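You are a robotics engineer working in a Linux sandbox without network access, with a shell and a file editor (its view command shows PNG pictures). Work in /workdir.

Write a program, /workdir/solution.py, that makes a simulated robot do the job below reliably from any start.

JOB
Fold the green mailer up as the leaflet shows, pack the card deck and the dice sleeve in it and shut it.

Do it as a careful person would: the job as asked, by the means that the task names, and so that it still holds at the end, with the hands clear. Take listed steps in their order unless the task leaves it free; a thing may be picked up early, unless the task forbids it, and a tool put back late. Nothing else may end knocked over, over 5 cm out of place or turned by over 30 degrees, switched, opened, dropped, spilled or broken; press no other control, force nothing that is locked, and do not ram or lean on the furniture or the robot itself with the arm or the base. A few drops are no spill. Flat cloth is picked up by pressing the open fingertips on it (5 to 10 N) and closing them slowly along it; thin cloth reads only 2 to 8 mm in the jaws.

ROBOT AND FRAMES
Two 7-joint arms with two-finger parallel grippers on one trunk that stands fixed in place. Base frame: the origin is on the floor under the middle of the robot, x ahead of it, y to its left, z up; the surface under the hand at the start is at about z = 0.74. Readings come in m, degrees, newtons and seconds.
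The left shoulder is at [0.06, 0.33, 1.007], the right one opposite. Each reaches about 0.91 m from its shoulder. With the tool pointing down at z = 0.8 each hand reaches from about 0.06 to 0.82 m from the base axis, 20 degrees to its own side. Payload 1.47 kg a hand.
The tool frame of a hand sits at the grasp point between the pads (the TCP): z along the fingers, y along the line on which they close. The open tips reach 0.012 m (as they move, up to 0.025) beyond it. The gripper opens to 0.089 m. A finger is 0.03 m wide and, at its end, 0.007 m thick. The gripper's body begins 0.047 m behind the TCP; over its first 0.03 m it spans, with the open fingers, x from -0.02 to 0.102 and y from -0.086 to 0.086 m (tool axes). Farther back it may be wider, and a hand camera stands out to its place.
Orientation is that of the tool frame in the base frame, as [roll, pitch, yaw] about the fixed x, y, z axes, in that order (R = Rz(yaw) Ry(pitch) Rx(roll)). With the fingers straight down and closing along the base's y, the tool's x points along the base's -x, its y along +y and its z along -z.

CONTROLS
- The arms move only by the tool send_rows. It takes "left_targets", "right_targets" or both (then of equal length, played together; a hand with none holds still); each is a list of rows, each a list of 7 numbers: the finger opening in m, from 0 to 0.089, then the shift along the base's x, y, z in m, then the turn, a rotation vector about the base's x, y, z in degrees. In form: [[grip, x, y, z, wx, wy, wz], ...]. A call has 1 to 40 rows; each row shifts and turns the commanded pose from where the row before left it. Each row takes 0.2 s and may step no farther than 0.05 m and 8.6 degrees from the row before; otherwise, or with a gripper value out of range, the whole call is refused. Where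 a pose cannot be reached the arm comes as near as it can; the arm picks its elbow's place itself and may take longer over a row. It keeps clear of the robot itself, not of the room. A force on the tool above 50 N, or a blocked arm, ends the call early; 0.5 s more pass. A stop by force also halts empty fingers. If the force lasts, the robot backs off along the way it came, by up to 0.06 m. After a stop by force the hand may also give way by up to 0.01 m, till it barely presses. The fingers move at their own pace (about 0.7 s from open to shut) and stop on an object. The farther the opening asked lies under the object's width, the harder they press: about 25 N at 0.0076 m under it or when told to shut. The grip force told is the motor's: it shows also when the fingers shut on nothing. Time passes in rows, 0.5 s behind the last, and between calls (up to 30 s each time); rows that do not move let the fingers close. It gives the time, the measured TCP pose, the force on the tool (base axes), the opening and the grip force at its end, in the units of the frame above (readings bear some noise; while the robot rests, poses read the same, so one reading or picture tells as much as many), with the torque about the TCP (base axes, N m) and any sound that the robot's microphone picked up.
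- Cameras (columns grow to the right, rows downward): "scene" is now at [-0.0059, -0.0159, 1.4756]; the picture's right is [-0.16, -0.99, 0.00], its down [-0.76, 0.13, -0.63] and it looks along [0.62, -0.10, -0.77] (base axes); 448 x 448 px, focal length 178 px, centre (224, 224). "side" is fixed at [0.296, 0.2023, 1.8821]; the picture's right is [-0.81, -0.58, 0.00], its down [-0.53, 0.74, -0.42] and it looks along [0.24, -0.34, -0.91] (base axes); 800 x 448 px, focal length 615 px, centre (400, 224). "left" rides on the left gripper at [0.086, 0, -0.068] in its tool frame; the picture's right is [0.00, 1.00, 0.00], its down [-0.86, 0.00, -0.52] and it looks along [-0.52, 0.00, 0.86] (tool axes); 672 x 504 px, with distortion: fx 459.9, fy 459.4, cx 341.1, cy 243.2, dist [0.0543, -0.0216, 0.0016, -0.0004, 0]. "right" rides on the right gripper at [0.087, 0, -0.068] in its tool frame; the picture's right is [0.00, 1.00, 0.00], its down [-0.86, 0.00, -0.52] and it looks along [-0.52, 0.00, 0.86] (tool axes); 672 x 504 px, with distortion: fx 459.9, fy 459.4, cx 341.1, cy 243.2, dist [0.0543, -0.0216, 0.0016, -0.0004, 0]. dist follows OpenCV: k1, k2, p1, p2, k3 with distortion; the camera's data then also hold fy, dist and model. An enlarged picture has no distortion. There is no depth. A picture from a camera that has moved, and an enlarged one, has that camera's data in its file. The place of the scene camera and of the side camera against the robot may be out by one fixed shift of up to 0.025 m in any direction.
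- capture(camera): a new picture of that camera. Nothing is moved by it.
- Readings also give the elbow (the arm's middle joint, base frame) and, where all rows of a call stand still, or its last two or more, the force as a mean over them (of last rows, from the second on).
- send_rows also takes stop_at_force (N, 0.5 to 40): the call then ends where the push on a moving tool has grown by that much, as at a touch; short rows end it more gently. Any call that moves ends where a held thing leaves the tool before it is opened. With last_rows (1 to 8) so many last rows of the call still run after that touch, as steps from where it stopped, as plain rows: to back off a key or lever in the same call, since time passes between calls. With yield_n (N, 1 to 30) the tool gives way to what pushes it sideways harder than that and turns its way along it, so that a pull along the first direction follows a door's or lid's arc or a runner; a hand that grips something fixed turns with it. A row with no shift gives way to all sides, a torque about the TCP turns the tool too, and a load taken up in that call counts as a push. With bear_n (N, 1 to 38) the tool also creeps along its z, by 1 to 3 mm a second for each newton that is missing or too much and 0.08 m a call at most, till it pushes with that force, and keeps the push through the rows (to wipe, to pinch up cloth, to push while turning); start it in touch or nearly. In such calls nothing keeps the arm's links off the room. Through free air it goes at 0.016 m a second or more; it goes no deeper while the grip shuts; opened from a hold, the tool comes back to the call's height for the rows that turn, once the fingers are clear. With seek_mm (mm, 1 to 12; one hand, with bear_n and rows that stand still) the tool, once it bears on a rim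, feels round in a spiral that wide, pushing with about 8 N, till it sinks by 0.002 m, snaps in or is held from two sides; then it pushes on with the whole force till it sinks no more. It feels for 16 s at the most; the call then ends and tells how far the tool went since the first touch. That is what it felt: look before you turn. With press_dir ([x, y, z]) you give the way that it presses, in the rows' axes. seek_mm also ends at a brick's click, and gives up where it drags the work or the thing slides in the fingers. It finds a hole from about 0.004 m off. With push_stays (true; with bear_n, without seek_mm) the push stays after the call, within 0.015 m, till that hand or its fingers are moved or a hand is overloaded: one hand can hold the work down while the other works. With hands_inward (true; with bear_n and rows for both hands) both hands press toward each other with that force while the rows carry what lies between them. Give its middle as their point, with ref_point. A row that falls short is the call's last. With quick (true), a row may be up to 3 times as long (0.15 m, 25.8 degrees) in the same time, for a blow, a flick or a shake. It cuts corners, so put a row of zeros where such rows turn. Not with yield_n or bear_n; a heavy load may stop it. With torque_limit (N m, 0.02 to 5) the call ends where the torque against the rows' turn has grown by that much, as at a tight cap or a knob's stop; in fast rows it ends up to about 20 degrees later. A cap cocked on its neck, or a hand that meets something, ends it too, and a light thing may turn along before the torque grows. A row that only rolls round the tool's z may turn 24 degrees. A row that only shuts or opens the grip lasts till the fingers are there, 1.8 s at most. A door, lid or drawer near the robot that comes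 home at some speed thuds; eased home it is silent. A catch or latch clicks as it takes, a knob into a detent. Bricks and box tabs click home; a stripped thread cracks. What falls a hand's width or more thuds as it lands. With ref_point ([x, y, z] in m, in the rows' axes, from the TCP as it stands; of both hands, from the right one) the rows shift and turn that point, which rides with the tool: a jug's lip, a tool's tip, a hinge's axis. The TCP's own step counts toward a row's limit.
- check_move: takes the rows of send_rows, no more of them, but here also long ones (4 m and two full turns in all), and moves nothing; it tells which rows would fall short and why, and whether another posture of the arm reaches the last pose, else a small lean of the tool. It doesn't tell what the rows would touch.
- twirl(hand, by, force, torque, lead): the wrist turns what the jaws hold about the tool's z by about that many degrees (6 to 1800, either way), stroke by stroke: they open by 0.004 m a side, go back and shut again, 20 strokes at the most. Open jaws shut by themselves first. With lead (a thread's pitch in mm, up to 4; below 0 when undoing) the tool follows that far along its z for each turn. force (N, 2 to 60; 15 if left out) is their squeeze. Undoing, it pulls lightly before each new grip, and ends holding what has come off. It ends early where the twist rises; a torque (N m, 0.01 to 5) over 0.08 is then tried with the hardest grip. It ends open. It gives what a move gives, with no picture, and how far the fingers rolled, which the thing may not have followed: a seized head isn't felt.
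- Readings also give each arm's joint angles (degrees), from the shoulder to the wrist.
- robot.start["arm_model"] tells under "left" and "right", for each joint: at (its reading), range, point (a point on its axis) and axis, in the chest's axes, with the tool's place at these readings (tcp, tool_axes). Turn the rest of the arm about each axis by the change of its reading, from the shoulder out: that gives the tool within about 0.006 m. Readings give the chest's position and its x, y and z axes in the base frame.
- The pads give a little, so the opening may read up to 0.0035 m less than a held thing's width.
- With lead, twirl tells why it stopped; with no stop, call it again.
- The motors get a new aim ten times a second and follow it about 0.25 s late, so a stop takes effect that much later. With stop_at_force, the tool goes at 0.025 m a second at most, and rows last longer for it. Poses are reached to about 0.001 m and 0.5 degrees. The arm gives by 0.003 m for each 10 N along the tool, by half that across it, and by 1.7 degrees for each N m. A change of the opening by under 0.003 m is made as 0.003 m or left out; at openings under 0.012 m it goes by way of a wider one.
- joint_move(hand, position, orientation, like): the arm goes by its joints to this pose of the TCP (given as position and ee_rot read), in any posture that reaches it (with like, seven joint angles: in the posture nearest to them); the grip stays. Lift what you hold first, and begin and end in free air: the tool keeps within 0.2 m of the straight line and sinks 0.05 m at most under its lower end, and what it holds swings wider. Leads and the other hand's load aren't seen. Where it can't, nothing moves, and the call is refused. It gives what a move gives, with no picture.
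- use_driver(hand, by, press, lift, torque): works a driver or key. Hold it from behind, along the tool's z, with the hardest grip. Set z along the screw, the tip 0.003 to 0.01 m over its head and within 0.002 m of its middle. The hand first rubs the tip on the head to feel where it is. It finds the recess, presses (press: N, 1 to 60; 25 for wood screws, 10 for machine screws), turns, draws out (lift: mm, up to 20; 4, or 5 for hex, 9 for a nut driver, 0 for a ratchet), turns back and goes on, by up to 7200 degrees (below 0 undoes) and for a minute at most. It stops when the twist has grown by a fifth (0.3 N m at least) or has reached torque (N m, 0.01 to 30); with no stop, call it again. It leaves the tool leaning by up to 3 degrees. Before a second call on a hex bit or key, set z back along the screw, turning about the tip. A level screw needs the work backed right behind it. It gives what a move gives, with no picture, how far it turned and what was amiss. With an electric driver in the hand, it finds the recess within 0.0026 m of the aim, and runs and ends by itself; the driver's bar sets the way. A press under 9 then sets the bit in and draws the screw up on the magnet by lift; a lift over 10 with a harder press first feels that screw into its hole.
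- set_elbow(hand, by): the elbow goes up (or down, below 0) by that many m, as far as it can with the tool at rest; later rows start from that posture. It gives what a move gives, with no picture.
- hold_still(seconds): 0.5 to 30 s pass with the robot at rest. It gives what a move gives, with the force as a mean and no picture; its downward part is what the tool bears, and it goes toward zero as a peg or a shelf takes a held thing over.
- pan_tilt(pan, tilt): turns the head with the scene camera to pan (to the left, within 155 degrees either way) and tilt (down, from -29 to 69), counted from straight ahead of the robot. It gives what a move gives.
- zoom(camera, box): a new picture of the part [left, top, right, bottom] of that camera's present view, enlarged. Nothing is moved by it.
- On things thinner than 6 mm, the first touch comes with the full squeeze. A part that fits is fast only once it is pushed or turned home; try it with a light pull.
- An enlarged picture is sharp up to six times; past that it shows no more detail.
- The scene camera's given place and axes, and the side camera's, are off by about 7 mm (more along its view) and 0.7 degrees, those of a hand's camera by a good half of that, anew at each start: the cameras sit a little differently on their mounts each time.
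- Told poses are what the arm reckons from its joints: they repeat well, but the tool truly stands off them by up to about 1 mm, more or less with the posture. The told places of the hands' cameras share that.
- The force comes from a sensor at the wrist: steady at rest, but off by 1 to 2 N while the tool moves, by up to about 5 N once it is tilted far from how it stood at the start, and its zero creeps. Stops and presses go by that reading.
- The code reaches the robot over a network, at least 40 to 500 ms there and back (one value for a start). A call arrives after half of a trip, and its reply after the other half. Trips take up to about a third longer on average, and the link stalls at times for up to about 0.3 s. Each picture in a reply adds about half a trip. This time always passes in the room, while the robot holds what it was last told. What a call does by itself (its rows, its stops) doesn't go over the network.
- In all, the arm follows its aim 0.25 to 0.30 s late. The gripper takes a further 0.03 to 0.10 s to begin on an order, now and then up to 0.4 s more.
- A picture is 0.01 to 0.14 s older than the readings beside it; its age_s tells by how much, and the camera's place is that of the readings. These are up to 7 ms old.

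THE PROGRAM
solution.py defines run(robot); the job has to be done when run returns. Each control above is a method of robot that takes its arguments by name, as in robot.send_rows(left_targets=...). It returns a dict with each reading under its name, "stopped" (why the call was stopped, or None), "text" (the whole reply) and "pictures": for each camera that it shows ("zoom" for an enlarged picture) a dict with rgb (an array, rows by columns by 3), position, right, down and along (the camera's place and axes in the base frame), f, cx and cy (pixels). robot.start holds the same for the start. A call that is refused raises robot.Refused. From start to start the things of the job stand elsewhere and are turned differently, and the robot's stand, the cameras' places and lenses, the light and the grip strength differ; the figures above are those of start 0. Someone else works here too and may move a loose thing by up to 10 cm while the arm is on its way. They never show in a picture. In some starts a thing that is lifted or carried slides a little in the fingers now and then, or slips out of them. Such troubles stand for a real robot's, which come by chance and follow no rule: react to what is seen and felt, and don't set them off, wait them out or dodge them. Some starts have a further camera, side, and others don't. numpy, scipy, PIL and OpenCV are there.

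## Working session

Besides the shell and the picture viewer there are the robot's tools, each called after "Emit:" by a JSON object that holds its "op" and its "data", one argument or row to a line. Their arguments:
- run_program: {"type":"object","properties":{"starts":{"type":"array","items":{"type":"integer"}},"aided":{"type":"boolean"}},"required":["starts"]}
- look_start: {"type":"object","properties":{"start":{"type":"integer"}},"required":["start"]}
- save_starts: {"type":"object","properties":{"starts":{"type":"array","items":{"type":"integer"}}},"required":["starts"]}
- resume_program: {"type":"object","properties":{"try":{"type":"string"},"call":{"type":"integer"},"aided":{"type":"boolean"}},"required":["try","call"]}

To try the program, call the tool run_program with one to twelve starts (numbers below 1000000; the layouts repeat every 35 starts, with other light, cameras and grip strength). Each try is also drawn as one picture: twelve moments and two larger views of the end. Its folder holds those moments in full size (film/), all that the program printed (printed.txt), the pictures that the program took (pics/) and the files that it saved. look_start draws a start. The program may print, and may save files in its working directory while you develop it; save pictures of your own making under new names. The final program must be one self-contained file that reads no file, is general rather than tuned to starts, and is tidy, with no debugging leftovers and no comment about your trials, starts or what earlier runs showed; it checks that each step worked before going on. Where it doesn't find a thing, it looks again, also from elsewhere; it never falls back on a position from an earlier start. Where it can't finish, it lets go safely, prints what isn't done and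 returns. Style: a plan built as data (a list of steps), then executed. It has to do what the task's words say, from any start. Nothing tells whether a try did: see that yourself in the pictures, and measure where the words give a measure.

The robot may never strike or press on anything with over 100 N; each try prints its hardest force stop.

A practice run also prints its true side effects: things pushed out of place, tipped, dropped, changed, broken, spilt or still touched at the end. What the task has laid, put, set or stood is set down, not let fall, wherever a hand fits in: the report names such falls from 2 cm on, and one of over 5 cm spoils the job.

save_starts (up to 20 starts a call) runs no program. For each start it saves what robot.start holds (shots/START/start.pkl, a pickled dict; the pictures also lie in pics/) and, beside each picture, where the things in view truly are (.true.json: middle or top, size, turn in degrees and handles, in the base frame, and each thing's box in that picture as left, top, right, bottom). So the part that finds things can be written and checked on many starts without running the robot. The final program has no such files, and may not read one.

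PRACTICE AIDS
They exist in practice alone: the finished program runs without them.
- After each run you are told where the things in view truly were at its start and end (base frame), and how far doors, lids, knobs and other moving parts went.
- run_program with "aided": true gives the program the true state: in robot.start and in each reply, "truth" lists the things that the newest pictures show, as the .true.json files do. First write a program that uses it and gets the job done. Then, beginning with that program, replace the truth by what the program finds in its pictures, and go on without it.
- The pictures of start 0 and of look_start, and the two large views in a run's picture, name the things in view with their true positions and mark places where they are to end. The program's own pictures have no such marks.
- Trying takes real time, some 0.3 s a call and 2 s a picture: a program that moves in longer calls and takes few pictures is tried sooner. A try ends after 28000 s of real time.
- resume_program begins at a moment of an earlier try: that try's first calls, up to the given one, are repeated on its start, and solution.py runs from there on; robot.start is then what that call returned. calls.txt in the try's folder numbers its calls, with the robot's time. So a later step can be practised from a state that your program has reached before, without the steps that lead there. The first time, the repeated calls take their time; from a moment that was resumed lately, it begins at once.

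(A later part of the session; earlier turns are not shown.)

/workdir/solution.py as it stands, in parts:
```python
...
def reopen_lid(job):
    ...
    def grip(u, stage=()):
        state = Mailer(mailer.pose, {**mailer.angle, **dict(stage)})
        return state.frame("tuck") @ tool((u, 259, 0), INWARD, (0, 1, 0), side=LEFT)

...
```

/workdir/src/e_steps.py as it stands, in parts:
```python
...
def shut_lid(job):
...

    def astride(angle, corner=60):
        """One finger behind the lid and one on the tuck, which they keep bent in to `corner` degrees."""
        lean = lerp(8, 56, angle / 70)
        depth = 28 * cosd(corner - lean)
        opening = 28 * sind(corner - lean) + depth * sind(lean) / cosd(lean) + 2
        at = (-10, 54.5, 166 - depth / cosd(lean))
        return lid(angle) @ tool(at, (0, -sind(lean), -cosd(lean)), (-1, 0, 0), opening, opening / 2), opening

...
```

```bash
cd /workdir; cat src/a_geo.py src/b_arms.py
```

```text
"""Fold the green mailer, pack the card deck and the dice sleeve in it and shut it.

The card springs back by about half, so each crease is bent well past its goal. The hand cameras
follow the work by laying a hinged model of the blank on its outline. The steps are listed in plan().

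Lengths are in mm and angles in degrees; poses are 4x4 matrices in the base frame.
The mailer's own frame lies in the middle of its floor: u to the right, v towards the lid, z up.
A crease's angle is 0 when it lies flat and 90 in the finished box.
A side (LEFT or RIGHT) names a hand as well as that half of the mailer.
"""
import math
import re
from contextlib import contextmanager

import cv2
import numpy as np
from scipy.optimize import least_squares
from scipy.spatial.transform import Rotation

LEFT, RIGHT = -1, 1
SIDES = (LEFT, RIGHT)
NAME = {LEFT: "left", RIGHT: "right"}
TABLE = 740.0   # height of the table's top
CARD = 1.5      # thickness of the card
CREASING = 45   # seconds for which a wall is held bent over, so that it springs back to upright
TRIES = 6       # how often a step is tried before the job is given up
DOWN, OUTWARD, INWARD, FORWARD = (0, 0, -1), (1, 0, 0), (-1, 0, 0), (0, -1, 0)   # for the mailer's right half


class Trouble(Exception):
    """A step did not go as planned."""


def require(condition, otherwise):
    if not condition:
        raise Trouble(otherwise)


# ---------------------------------------------------------------- geometry

def sind(a):
    return math.sin(math.radians(a))


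def cosd(a):
    return math.cos(math.radians(a))


def lerp(a, b, t):
    return a + (b - a) * t


def wrap(angle, period=360, lowest=None):
    lowest = -period / 2 if lowest is None else lowest
    return (angle - lowest) % period + lowest


def unit(v):
    v = np.asarray(v, float)
    return v / np.linalg.norm(v, axis=-1, keepdims=True)


def pose_of(rotation, place):
    pose = np.eye(4)
    pose[:3, :3], pose[:3, 3] = rotation, place
    return pose


def shift(*by):
    return pose_of(np.eye(3), by)


def turn(axis, angle, through=(0, 0, 0)):
    rotation = cv2.Rodrigues(unit(axis) * math.radians(angle))[0]
    return pose_of(rotation, through - rotation @ through)


def apply(pose, points):
    return np.asarray(points, float) @ pose[:3, :3].T + pose[:3, 3]


def difference(a, b):
    """The shift and the rotation vector that lead from pose a to pose b."""
    return b[:3, 3] - a[:3, 3], Rotation.from_matrix(b[:3, :3] @ a[:3, :3].T).as_rotvec(degrees=True)


def apart(a, b):
    """Distance and angle between two poses."""
    return tuple(np.linalg.norm(part) for part in difference(a, b))


def between(a, b, t):
    offset, twist = difference(a, b)
    return pose_of(Rotation.from_rotvec(twist * t, degrees=True).as_matrix() @ a[:3, :3], a[:3, 3] + offset * t)


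def on_table(x, y, yaw, height=CARD / 2):
    return shift(x, y, TABLE + height) @ turn((0, 0, 1), yaw)


def yaw_of(pose):
    return math.degrees(math.atan2(pose[1, 0], pose[0, 0]))


def facing(side, azimuth):
    """A level direction, given by its azimuth for the left hand."""
    return np.array([cosd(azimuth), -side * sind(azimuth), 0])


def finger_reach(opening):
    """How far the finger tips stand beyond the TCP; they swing on links."""
    return math.sqrt(55 ** 2 - (opening / 2 - 9) ** 2) - 30.6


def tool(at, along, camera, opening=0, across=0, back=0, side=RIGHT):
    """The tool pose with the finger tips at `at`, pointing `along`, the hand camera towards `camera`.

    `across` and `back` pick another point of the jaws to lie there. The arguments are meant
    for the right side; with side=LEFT the pose is mirrored in the plane of the first axis.
    """
    flip = np.array([side, 1, 1])
    z = unit(flip * along)
    x = unit(flip * camera - z * (flip * camera @ z))
    axes = np.column_stack([x, np.cross(z, x), z])
    return pose_of(axes, flip * at - axes @ (0, side * across, finger_reach(opening) - back))


# ---------------------------------------------------------------- the things

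def blank_panels():
    """name -> (parent, point on the crease, direction away from it, outline in the flat blank)."""
    def whole(half):
        return half + [(-u, v) for u, v in half[::-1]]

    panels = {
        "floor": (None, None, None, whole([(91, -53.8), (91, 53.8)])),
        "front": ("floor", (0, -53.8), (0, -1), whole([(88.7, -53.8), (88.7, -115.5), (11, -115.5), (6, -106.5)])),
        "back": ("floor", (0, 53.8), (0, 1), whole([(88.7, 53.8), (88.7, 115.6)])),
        "lid": ("back", (0, 115.6), (0, 1), whole([(82.7, 115.6), (82.7, 220.3)])),
        "tuck": ("lid", (0, 220.3), (0, 1), whole([(78.5, 220.3), (78.5, 257), (75.5, 267), (67.5, 275), (57, 278)])),
    }
    ear = [(88.7, 56), (135, 56), (138.3, 60), (138.3, 98.5), (113, 112.7), (88.7, 114.2)]
    wing = [(82.7, 118.5), (94, 120.6), (108, 128.5), (122, 142), (136.6, 163), (136.6, 197), (82.7, 216.5)]
    for s in SIDES:
        for name, parent, outline in (
            ("front ear", "front", [(u, -v) for u, v in ear]),
            ("back ear", "back", ear),
            ("outer", "floor", [(91, -54.4), (153.6, -54.4), (153.6, 54.4), (91, 54.4)]),
            ("ridge", ("outer", s), [(153.6, -51.3), (158.1, -51.3), (158.1, 51.3), (153.6, 51.3)]),
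            ("inner", ("ridge", s), [(158.1, -51.1), (218.6, -48.4), (218.6, 48.4), (158.1, 51.1)]),
            ("wing", "lid", wing),
        ):
            panels[name, s] = (parent, (s * outline[0][0], 0), (s, 0), [(s * u, v) for u, v in outline])
    return panels


PANELS = blank_panels()


def rim_points(corners, spacing):
    """Points along a flat outline, the same a step further along it, and a step outside it."""
    ends = np.roll(corners, -1, 0)
    sense = np.sign(np.cross(corners, ends)[:, 2].sum())
    points = []
    for a, b in zip(corners, ends):
        count, ahead = int(np.linalg.norm(b - a) / spacing), unit(b - a)
        for k in range(count):
            here = lerp(a, b, (k + 0.5) / count)
            points.append((here, here + ahead, here + sense * np.cross(ahead, (0, 0, 1))))
    return np.array(points).reshape(-1, 3, 3).transpose(1, 0, 2)


class Mailer:
    """Where the mailer is and how far each of its creases is folded."""
    name, thickness = "mailer", CARD
    faces = {name: np.array([(u, v, 0.0) for u, v in panel[3]]) for name, panel in PANELS.items()}
    rims = {name: rim_points(corners, 6) for name, corners in faces.items()}
    edge = (("green",), ("wood",), ("greenness",))   # colours inside and outside the outline, and what falls across it

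    def __init__(self, pose=None, angles=()):
        self.pose, self.locked = pose, set()
        self.angle = {**dict.fromkeys(PANELS, 0.0), **dict(angles)}

    def curled(self, side):
        """Whether a side flap has been rolled and has sprung back."""
        return side not in self.locked and self.angle["inner", side] > 45

    def clues(self):
        """What tells the thing from afar: points in its own frame, the colours due there, and the most they count."""
        flat = Mailer(np.eye(4), self.angle)
        inner = [apply(flat.frame(name), lerp(corners.mean(0), corners, 0.8)) for name, corners in self.faces.items()]
        return [(np.vstack(inner), {"green": 1, "wood": -1}, 1)]

    def frame(self, panel):
        """The pose that takes a panel's points from the flat blank to where they are."""
        parent, crease, away, _ = PANELS[panel]
        if parent is None:
            return self.pose
        return self.frame(parent) @ turn((away[1], -away[0], 0), self.angle[panel], (*crease, 0))


class Item:
    """A block to be packed, seen by its top; the jaws close across its width, which lies along its own y."""
    thickness = 0

    def __init__(self, name, colour, border, length, width, height):
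        self.name, self.colour, self.width, self.height = name, colour, width, height
        self.pose, self.angle, self.seen, self.way_back = on_table(0, 0, 0, 0), {}, False, []
        top = np.array([(1, 1, 1), (-1, 1, 1), (-1, -1, 1), (1, -1, 1)]) * (length / 2, width / 2, height)
        self.faces, self.rims = {"top": top}, {"top": rim_points(top, 4)}
        self.edge = ((border,), ("wood", "green", "purple", "pale"), ("blueness",))

    def clues(self):
        """As for the mailer: its colours on its top, and table or card all round it."""
        top = self.faces["top"]
        inner = np.vstack([lerp(top.mean(0), top, share) for share in (0, 0.3, 0.55, 0.75, 0.9)])
        beside = np.vstack([lerp(top, np.roll(top, -1, 0), share) + gap * unit(top - np.roll(top, 1, 0))
                            for share in (0.2, 0.5, 0.8) for gap in (5, 12)])
        return [(inner, {"wood": -0.5, "green": -0.5, "purple": -1.5, "red": -1.5, "pale": 0.7, self.colour: 1.5}, 2),
                (inner, {self.colour: 4}, 1),
                (beside, {"wood": 1, "green": 1}, 1)]

    def frame(self, _):
        return self.pose


# ---------------------------------------------------------------- the arms

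class Kinematics:
    """One arm's joints, to pick postures from which a motion can be followed."""

    def __init__(self, start, side):
        model = start["arm_model"][NAME[side]]
        chest = pose_of(np.array(start["chest axes"]).T, 1000 * np.array(start["chest position"]))
        self.at, self.limits = np.radians(model["at"]), np.radians(model["range"])
        self.points = apply(chest, 1000 * np.array(model["point"]))
        self.axes = unit(np.array(model["axis"]) @ chest[:3, :3].T)
        tool_axes = Rotation.from_matrix(np.array(model["tool_axes"]).T).as_matrix()
        self.tool = chest @ pose_of(tool_axes, 1000 * np.array(model["tcp"]))
        self.twists = np.zeros((7, 4, 4))
        self.twists[:, :3, :3] = np.cross(np.eye(3), self.axes[:, None])
        self.twists[:, :3, 3] = np.cross(self.points, self.axes)

    def forward(self, q):
        """For each row of joint angles: the tool pose, the joints' points and their axes."""
        d = (q - self.at)[..., None, None]
        links = np.eye(4) + np.sin(d) * self.twists + (1 - np.cos(d)) * (self.twists @ self.twists)
        for k in range(1, 7):
            links[:, k] = links[:, k - 1] @ links[:, k]
        rotations = links[..., :3, :3]
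        points = (rotations @ self.points[..., None])[..., 0] + links[..., :3, 3]
        return links[:, 6] @ self.tool, points, (rotations @ self.axes[..., None])[..., 0]

    def solve(self, goal, q, rounds, free=(1,) * 7):
        """Least-change steps towards a pose; gives the joints and the degrees they have to spare."""
        for _ in range(rounds):
            poses, points, axes = self.forward(q)
            twist = Rotation.from_matrix(goal[:3, :3] @ poses[:, :3, :3].transpose(0, 2, 1)).as_rotvec()
            miss = np.hstack([goal[:3, 3] - poses[:, :3, 3], 300 * twist])
            jac = np.dstack([np.cross(axes, poses[:, None, :3, 3] - points), 300 * axes]) * np.array(free)[:, None]
            step = (jac @ np.linalg.solve(jac.transpose(0, 2, 1) @ jac + 100 * np.eye(6), miss[..., None]))[..., 0]
            q = q + step * np.minimum(1, 0.4 / (np.abs(step).max(1, keepdims=True) + 1e-9))
        if rounds > 10:
            q = wrap(q, 2 * np.pi)
        forearm = lerp(points[:, 3, None], points[:, 4, None], np.linspace(0, 1, 4)[:, None])
        spare = np.minimum.reduce([
            np.degrees(np.minimum(q - self.limits[:, 0], self.limits[:, 1] - q)).min(1),
            np.degrees(q[:, 3]) - 25,
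            np.degrees(q[:, 5]) + 5,
            (np.hypot(forearm[..., 0], forearm[..., 1]).min(1) - 110) / 2,
            (forearm[..., 2].min(1) - TABLE - 80) / 2])
        return q, spare - 10 * np.maximum(np.linalg.norm(miss, axis=1) - 2, 0)

    def posture(self, poses):
        """The joints at the first pose from which the others follow best, and the degrees to spare."""
        wrist = apply(poses[0], (0, 0, -250)) - self.points[0]
        bearing = math.atan2(wrist[1], wrist[0]) * np.sign(self.axes[0, 2])
        q = np.array([(bearing - 0.8 * swing, pitch * (0.1 + 0.2 * abs(swing)), swing, 1.8, 0, 1.2, 0)
                      for pitch in (1, -2) for swing in np.radians(np.arange(-75, 76, 15))])
        q, _ = self.solve(poses[0], q, 25, free=(1, 1, 0, 1, 1, 1, 1))
        first, spare = self.solve(poses[0], q, 20)
        q = first
        for a, b in zip(poses, poses[1:]):
            distance, angle = apart(a, b)
            count = 1 + int(distance / 50 + angle / 10)
            for k in range(1, count + 1):
                q, now = self.solve(between(a, b, k / count), q, 4)
                spare = np.minimum(spare, now)
        best = np.argmax(np.minimum(spare, 30) - 3 * abs(first[:, 2]))
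        return np.degrees(first[best]), spare[best]


class Arms:
    """Moves the hands to absolute poses and keeps their latest readings."""
    HIGH = 1070

    def __init__(self, robot):
        self.robot, self.reply, self.clicks = robot, robot.start, 0
        self.kinematics = {s: Kinematics(robot.start, s) for s in SIDES}
        self.aim = {s: self.pose(s) for s in SIDES}
        self.grip = {s: min(89, self.opening(s)) for s in SIDES}

    def reading(self, side, name):
        return np.array(self.reply[f"{NAME[side]}_{name}"])

    def pose(self, side):
        rotation = Rotation.from_euler("xyz", self.reading(side, "ee_rot"), degrees=True)
        return pose_of(rotation.as_matrix(), 1000 * self.reading(side, "position"))

    def opening(self, side):
        return 1000 * float(self.reading(side, "opening"))

    def push(self, side):
        """The upward force on the tool."""
        return self.reading(side, "force")[2]

    def divided(self, frames, step):
        """The frames with as many between them as keep each step short."""
        last, parts = dict(self.aim), []
        for frame in frames:
            gaps = np.array([apart(last[s], pose) for s, (pose, _) in frame.items()])
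            count = max(1, math.ceil(np.max(gaps / (step, 7)) - 1e-6))
            parts += [{s: (between(last[s], pose, k / count), opening) for s, (pose, opening) in frame.items()}
                      for k in range(1, count + 1)]
            last.update({s: pose for s, (pose, _) in frame.items()})
        return parts

    def play(self, frames, step=30, hold=0, touch=None, slack=15):
        """Runs through frames, each {side: (pose, opening or None)}; with touch, ends at that force."""
        frames = frames + frames[-1:] * hold
        options = {"stop_at_force": touch} if touch else {}
        while frames:
            frames = self.divided(frames, step)
            rows, done = {s: [] for s in frames[0]}, 40
            for frame in frames[:done]:
                for s, (pose, opening) in frame.items():
                    offset, twist = difference(self.aim[s], pose)
                    self.aim[s], self.grip[s] = pose, self.grip[s] if opening is None else opening
                    rows[s].append(np.r_[self.grip[s] / 1000, offset / 1000, twist].round(7).tolist())
            self.reply = self.robot.send_rows(**{f"{NAME[s]}_targets": rows[s] for s in rows}, **options)
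            self.clicks += self.reply["text"].count("click")
            stopped = self.reply["stopped"]
            if stopped or any("reach" in key for key in self.reply):
                missed = max(apart(self.aim[s], self.pose(s))[0] for s in rows)
                self.aim.update({s: self.pose(s) for s in rows})
                # Lifting off a panel also counts as losing a held thing; a true loss shows in the jaws' width.
                emptied = re.search(r"row (\d+).*left the tool", stopped or "")
                if emptied:
                    done = min(int(emptied[1]), len(frames) - 1)
                elif stopped and touch:
                    return
                else:
                    require(not stopped and missed < slack, stopped or "a pose is out of reach")
            frames = frames[done:]

    def go(self, side, *poses, opening=None, **how):
        self.play([{side: (pose, opening)} for pose in poses], **how)

    def trace(self, side, *marks, **how):
        """Goes through marks, each a pose with its opening."""
        self.play([{side: mark} for mark in marks], **how)

    def jaws(self, side, opening):
        """Sets the jaws and tells how wide they then are."""
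        self.go(side, self.aim[side], opening=opening, hold=2)
        return self.opening(side)

    def wait(self, seconds):
        for _ in range(seconds // 15):
            self.reply = self.robot.hold_still(seconds=15)

    def back_off(self, side, distance):
        """Draws a hand back along its fingers, as far as the arm can follow."""
        self.go(side, self.aim[side] @ shift(0, 0, -distance), slack=math.inf)

    def relieve(self, side, keep=0):
        """Takes the strain off an arm that presses down, all but `keep` newtons."""
        place = self.pose(side)[:3, 3] - (0, 0, 0.6 * keep)
        self.go(side, pose_of(self.aim[side][:3, :3], place), step=3, hold=1)

    def aloft(self, side, pose):
        """The pose lifted clear of everything on the table, and drawn in if that is too far out."""
        pose = shift(0, 0, max(0, self.HIGH - pose[2, 3])) @ pose
        out = (apply(pose, (0, 0, -200)) - self.kinematics[side].points[0]) * (1, 1, 0)
        return shift(*-unit(out) * max(0, np.linalg.norm(out) - 590)) @ pose

    def rise(self, side):
        if self.aim[side][2, 3] < self.HIGH - 20:
            self.go(side, self.aloft(side, self.aim[side]), step=45, slack=80)

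    def swing(self, side, goal, *then, opening=None):
        """Goes to goal by way of the free air, where it sets its jaws and takes a posture fit for the poses after."""
        self.rise(side)
        if opening is not None and opening != self.grip[side]:
            self.jaws(side, opening)
        above = self.aloft(side, goal)
        joints, _ = self.kinematics[side].posture([above, goal, *then])
        self.reply = self.robot.joint_move(
            hand=NAME[side], position=(above[:3, 3] / 1000).tolist(), like=joints.tolist(),
            orientation=Rotation.from_matrix(above[:3, :3]).as_euler("xyz", degrees=True).tolist())
        self.aim[side] = self.pose(side) if self.reply["stopped"] else above
        require(not self.reply["stopped"], self.reply["stopped"])
        if goal[2, 3] < above[2, 3]:
            self.go(side, goal, step=45)
```

```bash
cd /workdir; cat dev/mk.sh dev/mres.py dev/last.sh dev/dbg.py /tmp/xc.py; cat dev/dry.py
```

```text
#!/bin/bash
# mk.sh = clean program; mk.sh d [extra files] = with the debug shim
cd /workdir; cat src/?_*.py > solution.py
if [ "$1" = d ]; then shift; cat dev/s17.py dev/dbg.py "$@" >> solution.py; fi
"mres.py RUN:STEP_CALL:END[:code] ... = debug build that resumes at whichever of these states matches the robot's time"
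import sys,glob,base64,subprocess
out=['_ALL=[]']
for a in sys.argv[1:]:
    run,sc,end,*code=a.split(':',3); st,call=sc.split('_'); d=glob.glob(f'/workdir/runs/{run}')[0]
    t=[float(l.split()[1]) for l in open(d+'/calls.txt') if l.split()[:1]==[call]][0]
    out.append(f"_ALL.append(({t},{int(st)},{end},{(code or [''])[0]!r},_p.loads(_64.b64decode({base64.b64encode(open(f'{d}/state{int(st):02d}_{call}.pkl','rb').read())!r}))))")
out.append('''
_co0=carry_out; _AG=[]
def carry_out(job,*a,again):
    again=again or bool(_AG); _AG.clear(); return _co0(job,*a,again=again)
def again(): _AG.append(1)
_run1=run
def run(robot):
    global _RES,_END
    t,st,_END,code,state=min(_ALL,key=lambda a:abs(a[0]-robot.start['time_s'])); _RES=(st,state)
    exec(code,{**globals(),'S':state,'G':globals()}); _run1(robot)
''')
open('/tmp/res.py','w').write('\n'.join(out)); subprocess.run(['/workdir/dev/mk.sh','d','/tmp/res.py']+[x for x in glob.glob('/tmp/extra.py')])
#!/bin/bash
# last.sh [run glob, default last] [keep regex] [tail]: log with call numbers
python3 - "$@" <<'PY'
import sys,glob,re
a=sys.argv[1:]+['','','200'][len(sys.argv)-1:]
for d in (sorted(glob.glob('/workdir/runs/'+a[0]+'*')) if a[0] else sorted(glob.glob('/workdir/runs/*'))[-1:]):
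    C=[(int(l.split()[0]),float(l.split()[1])) for l in open(d+'/calls.txt') if l[0].isdigit() and 'capture' not in l and 'zoom' not in l]
    out=[]
    for l in open(d+'/log.txt'):
        m=re.search(r' t=([\d.]+)',l)
        if m and C: l=l.replace(m[0],' #%d'%min(C,key=lambda c:abs(c[1]-float(m[1])))[0],1)
        if re.search(a[1],l): out.append(re.sub(' +',' ',l).replace('[ ','[').rstrip()[:220])
    print('==',d[14:]); print('\n'.join(out[-int(a[2]):])); p=open(d+'/printed.txt').read()[-300:].strip()
    if p: print(p)
PY

# ======== debug shim ========
import sys as _s, builtins as _b, pickle as _p
_log=open('log.txt','w'); _J=[]; _D=[]; _N=[0]
def print(*a): _b.print(*a,file=_log,flush=True)
_TR={'front wall':'front','back wall':'back','lid':'lid','tuck flap':'tuck'}
for _x in SIDES: _TR.update({NAME[_x]+' '+k:(v,_x) for k,v in{'front ear':'front ear','back ear':'back ear','outer wall':'outer','wall top':'ridge','inner wall':'inner','lid wing':'wing'}.items()})
def _k(p): return p[:2] if isinstance(p,str) else (p[0][0]+('e' if 'ear' in p[0] else '')+'LR'[p[1]>0])
def _where():
    f=_s._getframe(2); o=[]
    while f and f.f_code.co_name not in('run','attempt','carry_out'):
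        n=f.f_code.co_name
        if n not in('go','trace','play','sweep','jaws','_play','back_off'): o.append(f'{n}:{f.f_lineno}')
        f=f.f_back
    return '<'.join(x if i==len(o)-1 or i==0 and len(o)>2 else x.split(':')[0] for i,x in enumerate(o))
_T={}; _A={}; _IN={}
def _take(r):
    for t in r.get('truth',[]):
        o=_T.get(t['name'])
        if o and t['name'] in('card deck','dice sleeve') and not any(getattr(v,'name',0)==t['name'] for v in _J[0].holds.values()) and np.linalg.norm(np.subtract(o['centre'],t['centre']))>.008:
            it=_J[0].deck if t['name'][0]=='c' else _J[0].dice
            if np.linalg.norm(it.pose[:2,3]/1000-t['centre'][:2])>.012 and abs(t['centre'][1])>.1 or t.get('tilt',0)>20: print('  MOVED',t['name'],o['centre'],t['centre'],t['yaw'],t.get('tilt'))
        _T[t['name']]=t
        if 'now' in t: _A[_TR[t['name'][13:]]]=t['now']
def _truth(r):
    o=''
    for t in r.get('truth',[]):
        if t['name']=='green mailer' and _J[0].mailer.pose is not None:
            P=_J[0].mailer.pose; d=np.array(t['centre'])*1000-P[:3,3]; o+=f" dbox={d[0]:.0f},{d[1]:.0f},{d[2]:.0f},{wrap(t['yaw']-yaw_of(P)):.0f}"
    tb=_T.get('green mailer')
    for t in r.get('truth',[]):
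        if tb and t['name'] in('card deck','dice sleeve') and not any(getattr(v,'name',0)==t['name'] for v in _J[0].holds.values()):
            q=np.r_[apply(np.linalg.inv(on_table(*np.array(tb['centre'][:2])*1000,tb['yaw'])),np.array(t['centre'])*1000),wrap(t['yaw']-tb['yaw'],180),t.get('tilt',0)]
            if np.hypot(*q[:2])<80 and np.abs(q-_IN.get(t['name'],0)).max()>2.5: _IN[t['name']]=q; o+=f" IN{t['name'][:4]}="+','.join(f'{x:.0f}' for x in q)
    for s,it in _J[0].holds.items():
        if isinstance(it,Item):
            for t in r.get('truth',[]):
                if t['name']==it.name: o+=' held='+','.join(f'{x:.0f}' for x in apply(np.linalg.inv(_J[0].arms.pose(s)),np.array(t['centre'])*1000))+f" tilt={t.get('tilt')}"
    return o+' '+' '.join(f"{_k(_TR[t['name'][13:]])}={t['now']:.0f}" for t in r.get('truth',[]) if 'now' in t and min(abs(t['now']),abs(t['now']-90))>2.5)
_play0=Arms.play
def _play(self,frames,**k):
    try: _play0(self,frames,**k)
    finally:
        r=self.reply; _take(r); o=f"{_where()} t={r['time_s']:.1f}"
        for s in frames[0]:
            if self.aim[s][2,3]>1000: continue
            _q=self.reading(s,'joint angles'); _l=np.degrees(self.kinematics[s].limits); _m=np.minimum(_q-_l[:,0],_l[:,1]-_q)
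            if (_m.min()<8 or _q[5]<0) and not hasattr(type(self.robot),'fake'): o+=f' !!J{_m.argmin()+1}:'+','.join(f'{x:.0f}' for x in _q)
            e=(self.pose(s)-frames[-1][s][0])[:3,3]; o+=f" |{NAME[s][0]} e={','.join(f'{x:.0f}' for x in e)} F={','.join(f'{x:.0f}' for x in self.reading(s,'force'))} g={self.opening(s):.1f}"
        odd=[str(v)[:160] for k_,v in r.items() if 'reach' in k_ or k_=='stopped' and v]+[l[:60] for l in r['text'].splitlines() if 'heard' in l]
        if '|' in o or odd: print(o.replace('-0,','0,').replace('-0 ','0 ')+_truth(r),*(['!!']+odd if odd else []))
Arms.play=_play
_post0=Kinematics.posture
def _post(self,poses):
    q,m=_post0(self,poses)
    if m<8 and len(poses)>1: print('  !! margin',round(m),np.round(q).astype(int).tolist(),_where())
    return q,m
Kinematics.posture=_post
_init0=Job.__init__
def _init(self,robot):
    _J.append(self)
    if 'arm_model' not in robot.start: robot.start.update(_S17)
    _init0(self,robot)
Job.__init__=_init
_view0=Eyes.view
def _view(self,camera,*a):
    r=self.robot.capture(camera=camera); _take(r); j=_J[0]
    _D.append(dict(where=_where(),cam=camera,t=j.arms.reply['time_s'],truth=r.get('truth'),known=dict(_A),mounts=dict(self.mounts),things={k:v for k,v in _T.items() if 'now' not in v},pose=j.mailer.pose,angle=dict(j.mailer.angle),holds={s:str(v) for s,v in j.holds.items()},
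        pic={k:v for k,v in r['pictures'][camera].items() if k!='rgb'},jpg=cv2.imencode('.png',r['pictures'][camera]['rgb'])[1]))
    if not hasattr(type(self.robot),'fake'): _p.dump(_D[-1],open(f'view{len(_D):03d}.pkl','wb'))
    return View(camera,r['pictures'][camera],self.mounts)
Eyes.view=_view
def _terr(th,name,per=360):
    t=_T.get(name)
    if not t: return np.round([*th.pose[:2,3],yaw_of(th.pose)]).tolist()
    return 'err='+','.join(f'{x:.1f}' for x in (*(th.pose[:2,3]-np.array(t['centre'][:2])*1000),wrap(yaw_of(th.pose)-t['yaw']-90*(name=='card deck'),per)))
_Q=[0]; _fit0=fit
def fit(*a,**k): _Q[0]=_fit0(*a,**k); return _Q[0]
_look0=Job.look
def _look(self,*c):
    if hasattr(type(self.eyes.robot),'fake'):
        [self.view_from(s,self.lookout(s)) for s in self.free_hands()]; self.eyes.robot.fake(self); return []
    n=len(_D); r=_look0(self,*c); m=self.mailer
    if len(_D)>n: print('  look',_where().split('<')[-1],f'v{len(_D)} q={_Q[0]:.2f}',_terr(m,'green mailer'),' '.join(f'{_k(k)}={m.angle[k]:.0f}/{_A.get(k,0):.0f}' for k in dict.fromkeys(('front','back','lid')+tuple(c)) if abs(m.angle[k])>3 or k in c),f'edge={self.edge}'*int(m.angle['front']<20))
    return r
Job.look=_look
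_li0=locate_item; _se0=search; _S=[0]
def search(*a): r=_se0(*a); _S[0]=r[0][1]; return r
def locate_item(item,*a,**k):
    _Q[0]=0; r=_li0(item,*a,**k); print('  item',item.name[:4],_where().split('<')[0],f'v{len(_D)} {r} s={_S[0]:.2f} q={_Q[0]:.2f}',_terr(item,item.name,180) if r else ''); return r
_ag0=agreement
def agreement(*a):
    r=_ag0(*a)
    if r<.85: print('  agree',_where(),f'v{len(_D)} {r:.2f}')
    return r
def _fake(r):
    global survey,calibrate,locate_item,agreement,table_edge,in_tray,View
    def survey(job):
        job.edge=r.edge; [job.stand_by(s) for s in SIDES]; job.mailer.pose=on_table(*r.box)
        for it,p in zip((job.deck,job.dice),r.items): it.pose=on_table(*p,0); it.seen=True
    locate_item=agreement=lambda *a,**k:1; table_edge=lambda v:None; View=lambda *a:None; globals()['fit']=lambda *a,**k:1; n=[0]
    def in_tray(job,item):
        job.look(); n[0]+=1
        if n[0] in(1,3): return False
        item.pose=shift(0,31*(n[0] in(4,6)),0)@berth(job,item)[0]; return True
# ---- step dumps / resume
import base64 as _64
_RES=None; _END=99
class _Count:
    def __init__(s,r): s._r=r; s.start=r.start; s.Refused=r.Refused
    def __getattr__(s,n):
        f=getattr(s._r,n)
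        def g(**k): _N[0]+=1; return f(**k)
        return g
def _state(job):
    return dict(job={k:v for k,v in job.__dict__.items() if k not in('arms','eyes','mailer','deck','dice','holds','sight','sighted')},holds=dict(job.holds),things={k:dict(pose=getattr(job,k).pose,angle=dict(getattr(job,k).angle),seen=getattr(getattr(job,k),'seen',0),locked=set(job.mailer.locked)) for k in('mailer','deck','dice')},
        aim=job.arms.aim,grip=job.arms.grip,eyes={k:v for k,v in job.eyes.__dict__.items() if k!='robot'},A=_A,T=_T,call=_N[0],start={k:job.arms.robot.start[k] for k in('arm_model','chest axes','chest position')})
_plan0=plan
def plan(job):
    steps=_plan0(job); first=0
    if _RES:
        first,st=_RES; job.__dict__.update(st['job']); job.holds=st['holds']; job.eyes.__dict__.update(st['eyes']); _A.update(st['A']); _T.update(st['T']); _N[0]=st['call']
        for k,v in st['things'].items(): getattr(job,k).__dict__.update(v)
        if 'locked' in st['job']: job.mailer.locked=st['job']['locked']
        if st['aim']: job.arms.aim=st['aim']
        job.arms.grip=st['grip']
    def wrapped(i,f):
        def attempt(job,*a):
            print(f'STEP {i} {f.__name__} call={_N[0]}')
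            if not hasattr(type(job.arms.robot),'fake') and not any(isinstance(v,Item) for v in job.holds.values()): _p.dump(_state(job),open(f'state{i:02d}_{_N[0]}.pkl','wb'))
            return f(job,*a)
        return attempt
    return [(s[0],wrapped(i,s[1]),*s[2:]) for i,s in enumerate(steps)][first:_END]
_run0=run
def run(robot):
    if hasattr(type(robot),'fake'): _fake(robot)
    if _RES: robot.start.update(_RES[1]['start'])
    _run0(robot if hasattr(type(robot),'fake') else _Count(robot))
_sl0=shut_lid
def shut_lid(job):
    job.mailer.angle.update(lid=57,tuck=57); _sl0(job)
"dry run of solution.py (debug build): kinematics + clearance. usage: dry.py edge bx,by,yaw deckx,y,yaw dicex,y,yaw"
import sys,pickle,numpy as np,os,cv2,re
os.chdir('/tmp'); sys.path[:0]=['/workdir','/workdir/dev']
import solution as S, geo
from scipy.spatial import cKDTree
S.print=lambda *a: print(*a) if '!!' in str(a) or 'not ' in str(a).lower() else None
st=pickle.load(open('/workdir/shots/17/start.pkl','rb')); a=sys.argv[1:]+['330','474,-71,-90','562,214,132','578,-350,0'][len(sys.argv)-1:]
EDGE=float(a[0]); PAN=os.environ.get('PAN')
class Fake:
    Refused=ZeroDivisionError; edge=EDGE; box=eval(a[1]); items=[eval(a[2]),eval(a[3])]
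    def __init__(s):
        s.start=st; s.r=dict(st); s.k={h:S.Kinematics(st,h) for h in S.SIDES}; s.q={h:np.radians(st[S.NAME[h]+'_joint angles']) for h in s.k}; s.bad={}; s.g={h:89 for h in s.k}
        s.T={h:s.k[h].forward(s.q[h][None])[0][0] for h in s.k}; s.W={}; s.r['text']='click click'; s.r['pictures']={c:dict(rgb=np.zeros((2,2,3),np.uint8)) for c in('left','right','scene')}; s.drags=0
    def fake(s,job):
        pass
    def set(s,h,T,it):
        q,_=s.k[h].solve(T,s.q[h][None],it); F,P,_=s.k[h].forward(q); q=q[0]; e=np.linalg.norm((F[0]-T)[:3,3]); s.q[h]=q; n=S.NAME[h]; c=n[0]
        s.r[n+'_position']=list(T[:3,3]/1000); s.r[n+'_ee_rot']=list(S.Rotation.from_matrix(T[:3,:3]).as_euler('xyz',degrees=True)); s.T[h]=T; s.r[n+'_force']=[0,0,12]
        Q=np.degrees(q); m=np.minimum(Q-np.degrees(s.k[h].limits[:,0]),np.degrees(s.k[h].limits[:,1])-Q)
        if e>2: s.note(c+':IKERR',-e)
        if m.min()<5: s.note(f'{c}:J{m.argmin()+1}lim',m.min())
        if Q[3]<32: s.note(c+':J4straight',Q[3])
        p,lab=geo.samples(s.g[h]); w=S.apply(T,p); P=P[0]; arm=np.vstack([np.linspace(P[3],P[4],8),np.linspace(P[4],P[6],3)]); s.W[h]=(w,lab,arm)
        t=np.hypot(np.maximum(EDGE-w[:,0],0),np.maximum(w[:,2]-740,0)); t=np.where(t==0,-np.minimum(w[:,0]-EDGE,740-w[:,2]),t); t[np.char.startswith(lab,'pad')]+=12; t[np.char.startswith(lab,'bak')]+=8
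        if t.min()<4: s.note(f'{c}:{lab[t.argmin()]}/table',t.min())
        t=np.where((w[:,2]<970)&(abs(w[:,1])<330),EDGE+455+(w[:,2]-740)*.3-w[:,0],1e3)
        if t.min()<10: s.note(f'{c}:{lab[t.argmin()]}/leaflet',t.min())
        d=np.hypot(arm[:,0],arm[:,1]).min()-95
        if d<10: s.note(c+':arm/trunk',d)
        m=S._J[0].mailer
        if PAN and m.pose is not None and w[:,2].min()<1000 and 'glide' not in s.at:
            for pn,V in m.faces.items():
                poly=V[:,:2]; q=S.apply(np.linalg.inv(m.frame(pn)),w); lo=poly.min(0)-6; hi=poly.max(0)+6; k=(abs(q[:,2])<6)&(q[:,0]>lo[0])&(q[:,0]<hi[0])&(q[:,1]>lo[1])&(q[:,1]<hi[1])
                if not k.any(): continue
                d=geo.polydist(q[k],poly)
                for part in set(lab[k][d<2.4]):
                    if part[:3] not in('pad','bak'): s.note(f'{c}:{part[:3]}/{S._k(pn)}',d[lab[k]==part].min())
        if len(s.W)==2:
            A,B=s.W[-1],s.W[1]
            if np.linalg.norm((s.T[-1]-s.T[1])[:3,3])<450:
                d,i=cKDTree(A[0][::3]).query(B[0][::3],distance_upper_bound=30)
                if d.min()<20: s.note(f"hands:{A[1][::3][i[d.argmin()]]}/{B[1][::3][d.argmin()]}",d.min())
            d=np.linalg.norm(A[2][:,None]-B[2],axis=-1).min()-110
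            if d<15: s.note('arms',d)
    def note(s,k,v): s.bad[k]=min(v,s.bad.get(k,1e9))
    def flush(s):
        if s.bad: print(s.at,' '.join(f'{k}={v:.0f}' for k,v in s.bad.items()))
        s.bad={}; return dict(s.r)
    def joint_move(s,hand,position,orientation,like=None):
        h=-1 if hand=='left' else 1; s.q[h]=np.radians(like); s.at=S._where()
        s.set(h,S.pose_of(S.Rotation.from_euler('xyz',orientation,degrees=True).as_matrix(),np.array(position)*1000),10); return s.flush()
    def send_rows(s,**k):
        s.at=S._where(); R={h:k[S.NAME[h]+'_targets'] for h in s.k if S.NAME[h]+'_targets' in k}
        for i in range(len(next(iter(R.values())))):
            for h in R:
                r=R[h][i]; T=s.T[h]; s.g[h]=r[0]*1000; assert 0<=r[0]<=.089 and np.linalg.norm(r[1:4])<=.05 and np.linalg.norm(r[4:])<=8.6
                if any(r[1:]): s.set(h,S.pose_of(S.Rotation.from_rotvec(r[4:],degrees=True).as_matrix()@T[:3,:3],T[:3,3]+np.array(r[1:4])*1000),5)
                g=s.g[h]; s.r[S.NAME[h]+'_opening']=(g+10 if g in(49,16) else g if g>5 else 6.5 if re.search('squeeze_wing|pinch.*<seat_tabs',s.at) or 'hold_side' in s.at and S._J[0].mailer.locked else 2)/1000
        return s.flush()
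    def __getattr__(s,n): return lambda **k: dict(s.r)
S.run(Fake())
```

```bash
cd /workdir; for cam in "(0, 1, 0)" "(0, -1, 0)" "(0, 0, 1)" "(0, 0, -1)" "(0, 1, -1)" "(0, -1, -1)" "(0, -1, 1)" "(0, 1, 1)"; do dev/mk.sh d /tmp/xc.py; sed -i "s/tool((u, 259, 0), INWARD, (0, 1, 0), side=LEFT)/tool((u, 259, 0), INWARD, $cam, side=LEFT)/" solution.py; echo "== $cam"; PAN=1 python3 dev/dry.py 330 474,-71,-90 520,300,20 520,-300,20 | grep -E 'reopen|!!|not' | cut -c1-200; done
```

```text
== (0, 1, 0)
  !! margin -17 [-9, -5, 0, 139, 84, 96, 111] swing:397<reopen_lid<shut_lid<shut_lid:1719
glide:709<reopen_lid<shut_lid<shut_lid:1719 l:J7lim=-17
glide:709<reopen_lid<shut_lid<shut_lid:1719 l:J7lim=-12
== (0, -1, 0)
== (0, 0, 1)
swing:404<reopen_lid<shut_lid<shut_lid:1719 l:cam/table=1
reopen_lid:1450<shut_lid<shut_lid:1719 l:cam/table=1
== (0, 0, -1)
  !! margin 1 [-104, -61, 76, 142, 123, 152, -147] swing:397<reopen_lid<shut_lid<shut_lid:1719
swing:404<reopen_lid<shut_lid<shut_lid:1719 l:J7lim=2
reopen_lid:1450<shut_lid<shut_lid:1719 l:J7lim=2
== (0, 1, -1)
  !! margin -25 [-107, -75, 77, 144, 147, 161, -175] swing:397<reopen_lid<shut_lid<shut_lid:1719
swing:398<reopen_lid<shut_lid<shut_lid:1719 l:J7lim=-0
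swing:404<reopen_lid<shut_lid<shut_lid:1719 l:J7lim=-25
reopen_lid:1450<shut_lid<shut_lid:1719 l:J7lim=-25
glide:709<reopen_lid<shut_lid<shut_lid:1719 l:J7lim=-18
== (0, -1, -1)
== (0, -1, 1)
== (0, 1, 1)
swing:404<reopen_lid<shut_lid<shut_lid:1719 l:cam/table=-1
reopen_lid:1450<shut_lid<shut_lid:1719 l:cam/table=-1
```

```bash
cd /workdir; sed -i "s/tool((u, 259, 0), INWARD, (0, 1, 0), side=LEFT)/tool((u, 259, 0), INWARD, FORWARD, side=LEFT)/" src/e_steps.py; grep -n "259, 0" src/e_steps.py
cat > /tmp/extra.py <<'E'
_CC=[85]
def _corner(): return _CC.pop() if _CC else 60
E
python3 dev/mres.py '074_start217:15_519:17'; sed -i 's/corner=60)/corner=_corner())/' solution.py; grep -n "_corner" solution.py
```

```text
630:        return state.frame("tuck") @ tool((u, 259, 0), INWARD, FORWARD, side=LEFT)
1470:    def astride(angle, corner=_corner()):
1730:def _corner(): return _CC.pop() if _CC else 60
```

Emit:
{"op": "resume_program", "data": {
  "try": "074_start217",
  "call": 519,
  "aided": true
}}

```text
start 217: the program ran to its end; ended at 1325 s after 195 calls; force stops 1, the hardest at 53 N; side effects: none; picture: runs/076_start217/film.png
truly, at the start (base frame, m): green mailer middle [0.58, 0.007, 0.741], turned -33.0 degrees; card deck middle [0.424, 0.299, 0.749], turned -15.0 degrees; green mailer inside top [0.583, 0.01, 0.742], turned -33.0 degrees; dice sleeve middle [0.576, -0.261, 0.751], turned -136.0 degrees; green mailer left inner wall middle [0.423, 0.109, 0.741], turned to 0.0 degrees (shut 90.0, open 0.0); green mailer left wall top middle [0.45, 0.091, 0.741], turned to 0.0 degrees (shut 90.0, open 0.0); green mailer left back ear middle [0.532, 0.137, 0.741], turned to 0.0 degrees (shut 90.0, open 0.0); green mailer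 left outer wall middle [0.478, 0.073, 0.741], turned to -0.0 degrees (shut 90.0, open 0.0); green mailer front wall middle [0.535, -0.064, 0.741], turned to 0.0 degrees (shut 90.0, open 0.0); green mailer left lid wing middle [0.584, 0.206, 0.741], turned to 0.0 degrees (shut 90.0, open 0.0); green mailer left front ear middle [0.441, -0.002, 0.741], turned to -0.0 degrees (shut 90.0, open 0.0); green mailer right front ear middle [0.629, -0.124, 0.741], turned to -0.0 degrees (shut 90.0, open 0.0); green mailer back wall middle [0.626, 0.078, 0.741], turned to -0.0 degrees (shut 90.0, open 0.0); green mailer lid middle [0.672, 0.147, 0.741], turned to -0.0 degrees (shut 90.0, open 0.0); green mailer right outer wall middle [0.683, -0.06, 0.741], turned to -0.0 degrees (shut 90.0, open 0.0); green mailer tuck flap middle [0.715, 0.215, 0.741], turned to -0.0 degrees (shut 90.0, open 0.0)
truly, at the end (base frame, m): green mailer middle [0.501, 0.013, 0.741], turned -85.0 degrees; card deck middle [0.5, 0.012, 0.752], turned -81.0 degrees; green mailer inside top [0.505, 0.013, 0.742], turned -85.0 degrees; dice sleeve middle [0.486, 0.008, 0.772], turned -82.0 degrees; green mailer left wall top middle [0.493, 0.101, 0.803], turned to 96.8 degrees (shut 90.0, open 0.0); green mailer right wall top middle [0.508, -0.076, 0.803], turned to 87.8 degrees (shut 90.0, open 0.0); green mailer left outer wall middle [0.493, 0.103, 0.772], turned to 89.6 degrees (shut 90.0, open 0.0); green mailer left lid wing middle [0.494, 0.095, 0.778], turned to 88.3 degrees (shut 90.0, open 0.0); green mailer right outer wall middle [0.508, -0.078, 0.772], turned to 89.6 degrees (shut 90.0, open 0.0); green mailer left inner wall middle [0.493, 0.099, 0.772], turned to 83.2 degrees (shut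 90.0, open 0.0); green mailer right inner wall middle [0.508, -0.073, 0.773], turned to 91.8 degrees (shut 90.0, open 0.0); green mailer right lid wing middle [0.507, -0.064, 0.778], turned to 103.0 degrees (shut 90.0, open 0.0); green mailer lid middle [0.501, 0.013, 0.801], turned to 91.4 degrees (shut 90.0, open 0.0); green mailer back wall middle [0.553, 0.017, 0.772], turned to 90.8 degrees (shut 90.0, open 0.0); green mailer front wall middle [0.447, 0.008, 0.772], turned to 89.4 degrees (shut 90.0, open 0.0); green mailer tuck flap middle [0.449, 0.008, 0.771], turned to 88.2 degrees (shut 90.0, open 0.0)
truly, parts that move: green mailer left inner wall turns from 90 (shut) to 0 (open) degrees: 0 at the start, 0 to 91.5 on the way, 83.2 at the end; green mailer left wall top turns from 90 (shut) to 0 (open) degrees: 0 at the start, 0 to 98.7 on the way, 96.8 at the end; green mailer left back ear turns from 90 (shut) to 0 (open) degrees: 0 at the start, 0 to 0 on the way, 0 at the end; green mailer left outer wall turns from 90 (shut) to 0 (open) degrees: -0 at the start, -0 to 89.6 on the way, 89.6 at the end; green mailer front wall turns from 90 (shut) to 0 (open) degrees: 0 at the start, 0 to 91.2 on the way, 89.4 at the end; green mailer left lid wing turns from 90 (shut) to 0 (open) degrees: 0 at the start, 0 to 99.5 on the way, 88.3 at the end; green mailer left front ear turns from 90 (shut) to 0 (open) degrees: -0 at the start, -0 to 89.5 on the way, 89.5 at the end; green mailer right front ear turns from 90 (shut) to 0 (open) degrees: -0 at the start, -0 to 90.1 on the way, 89.5 at the end
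```

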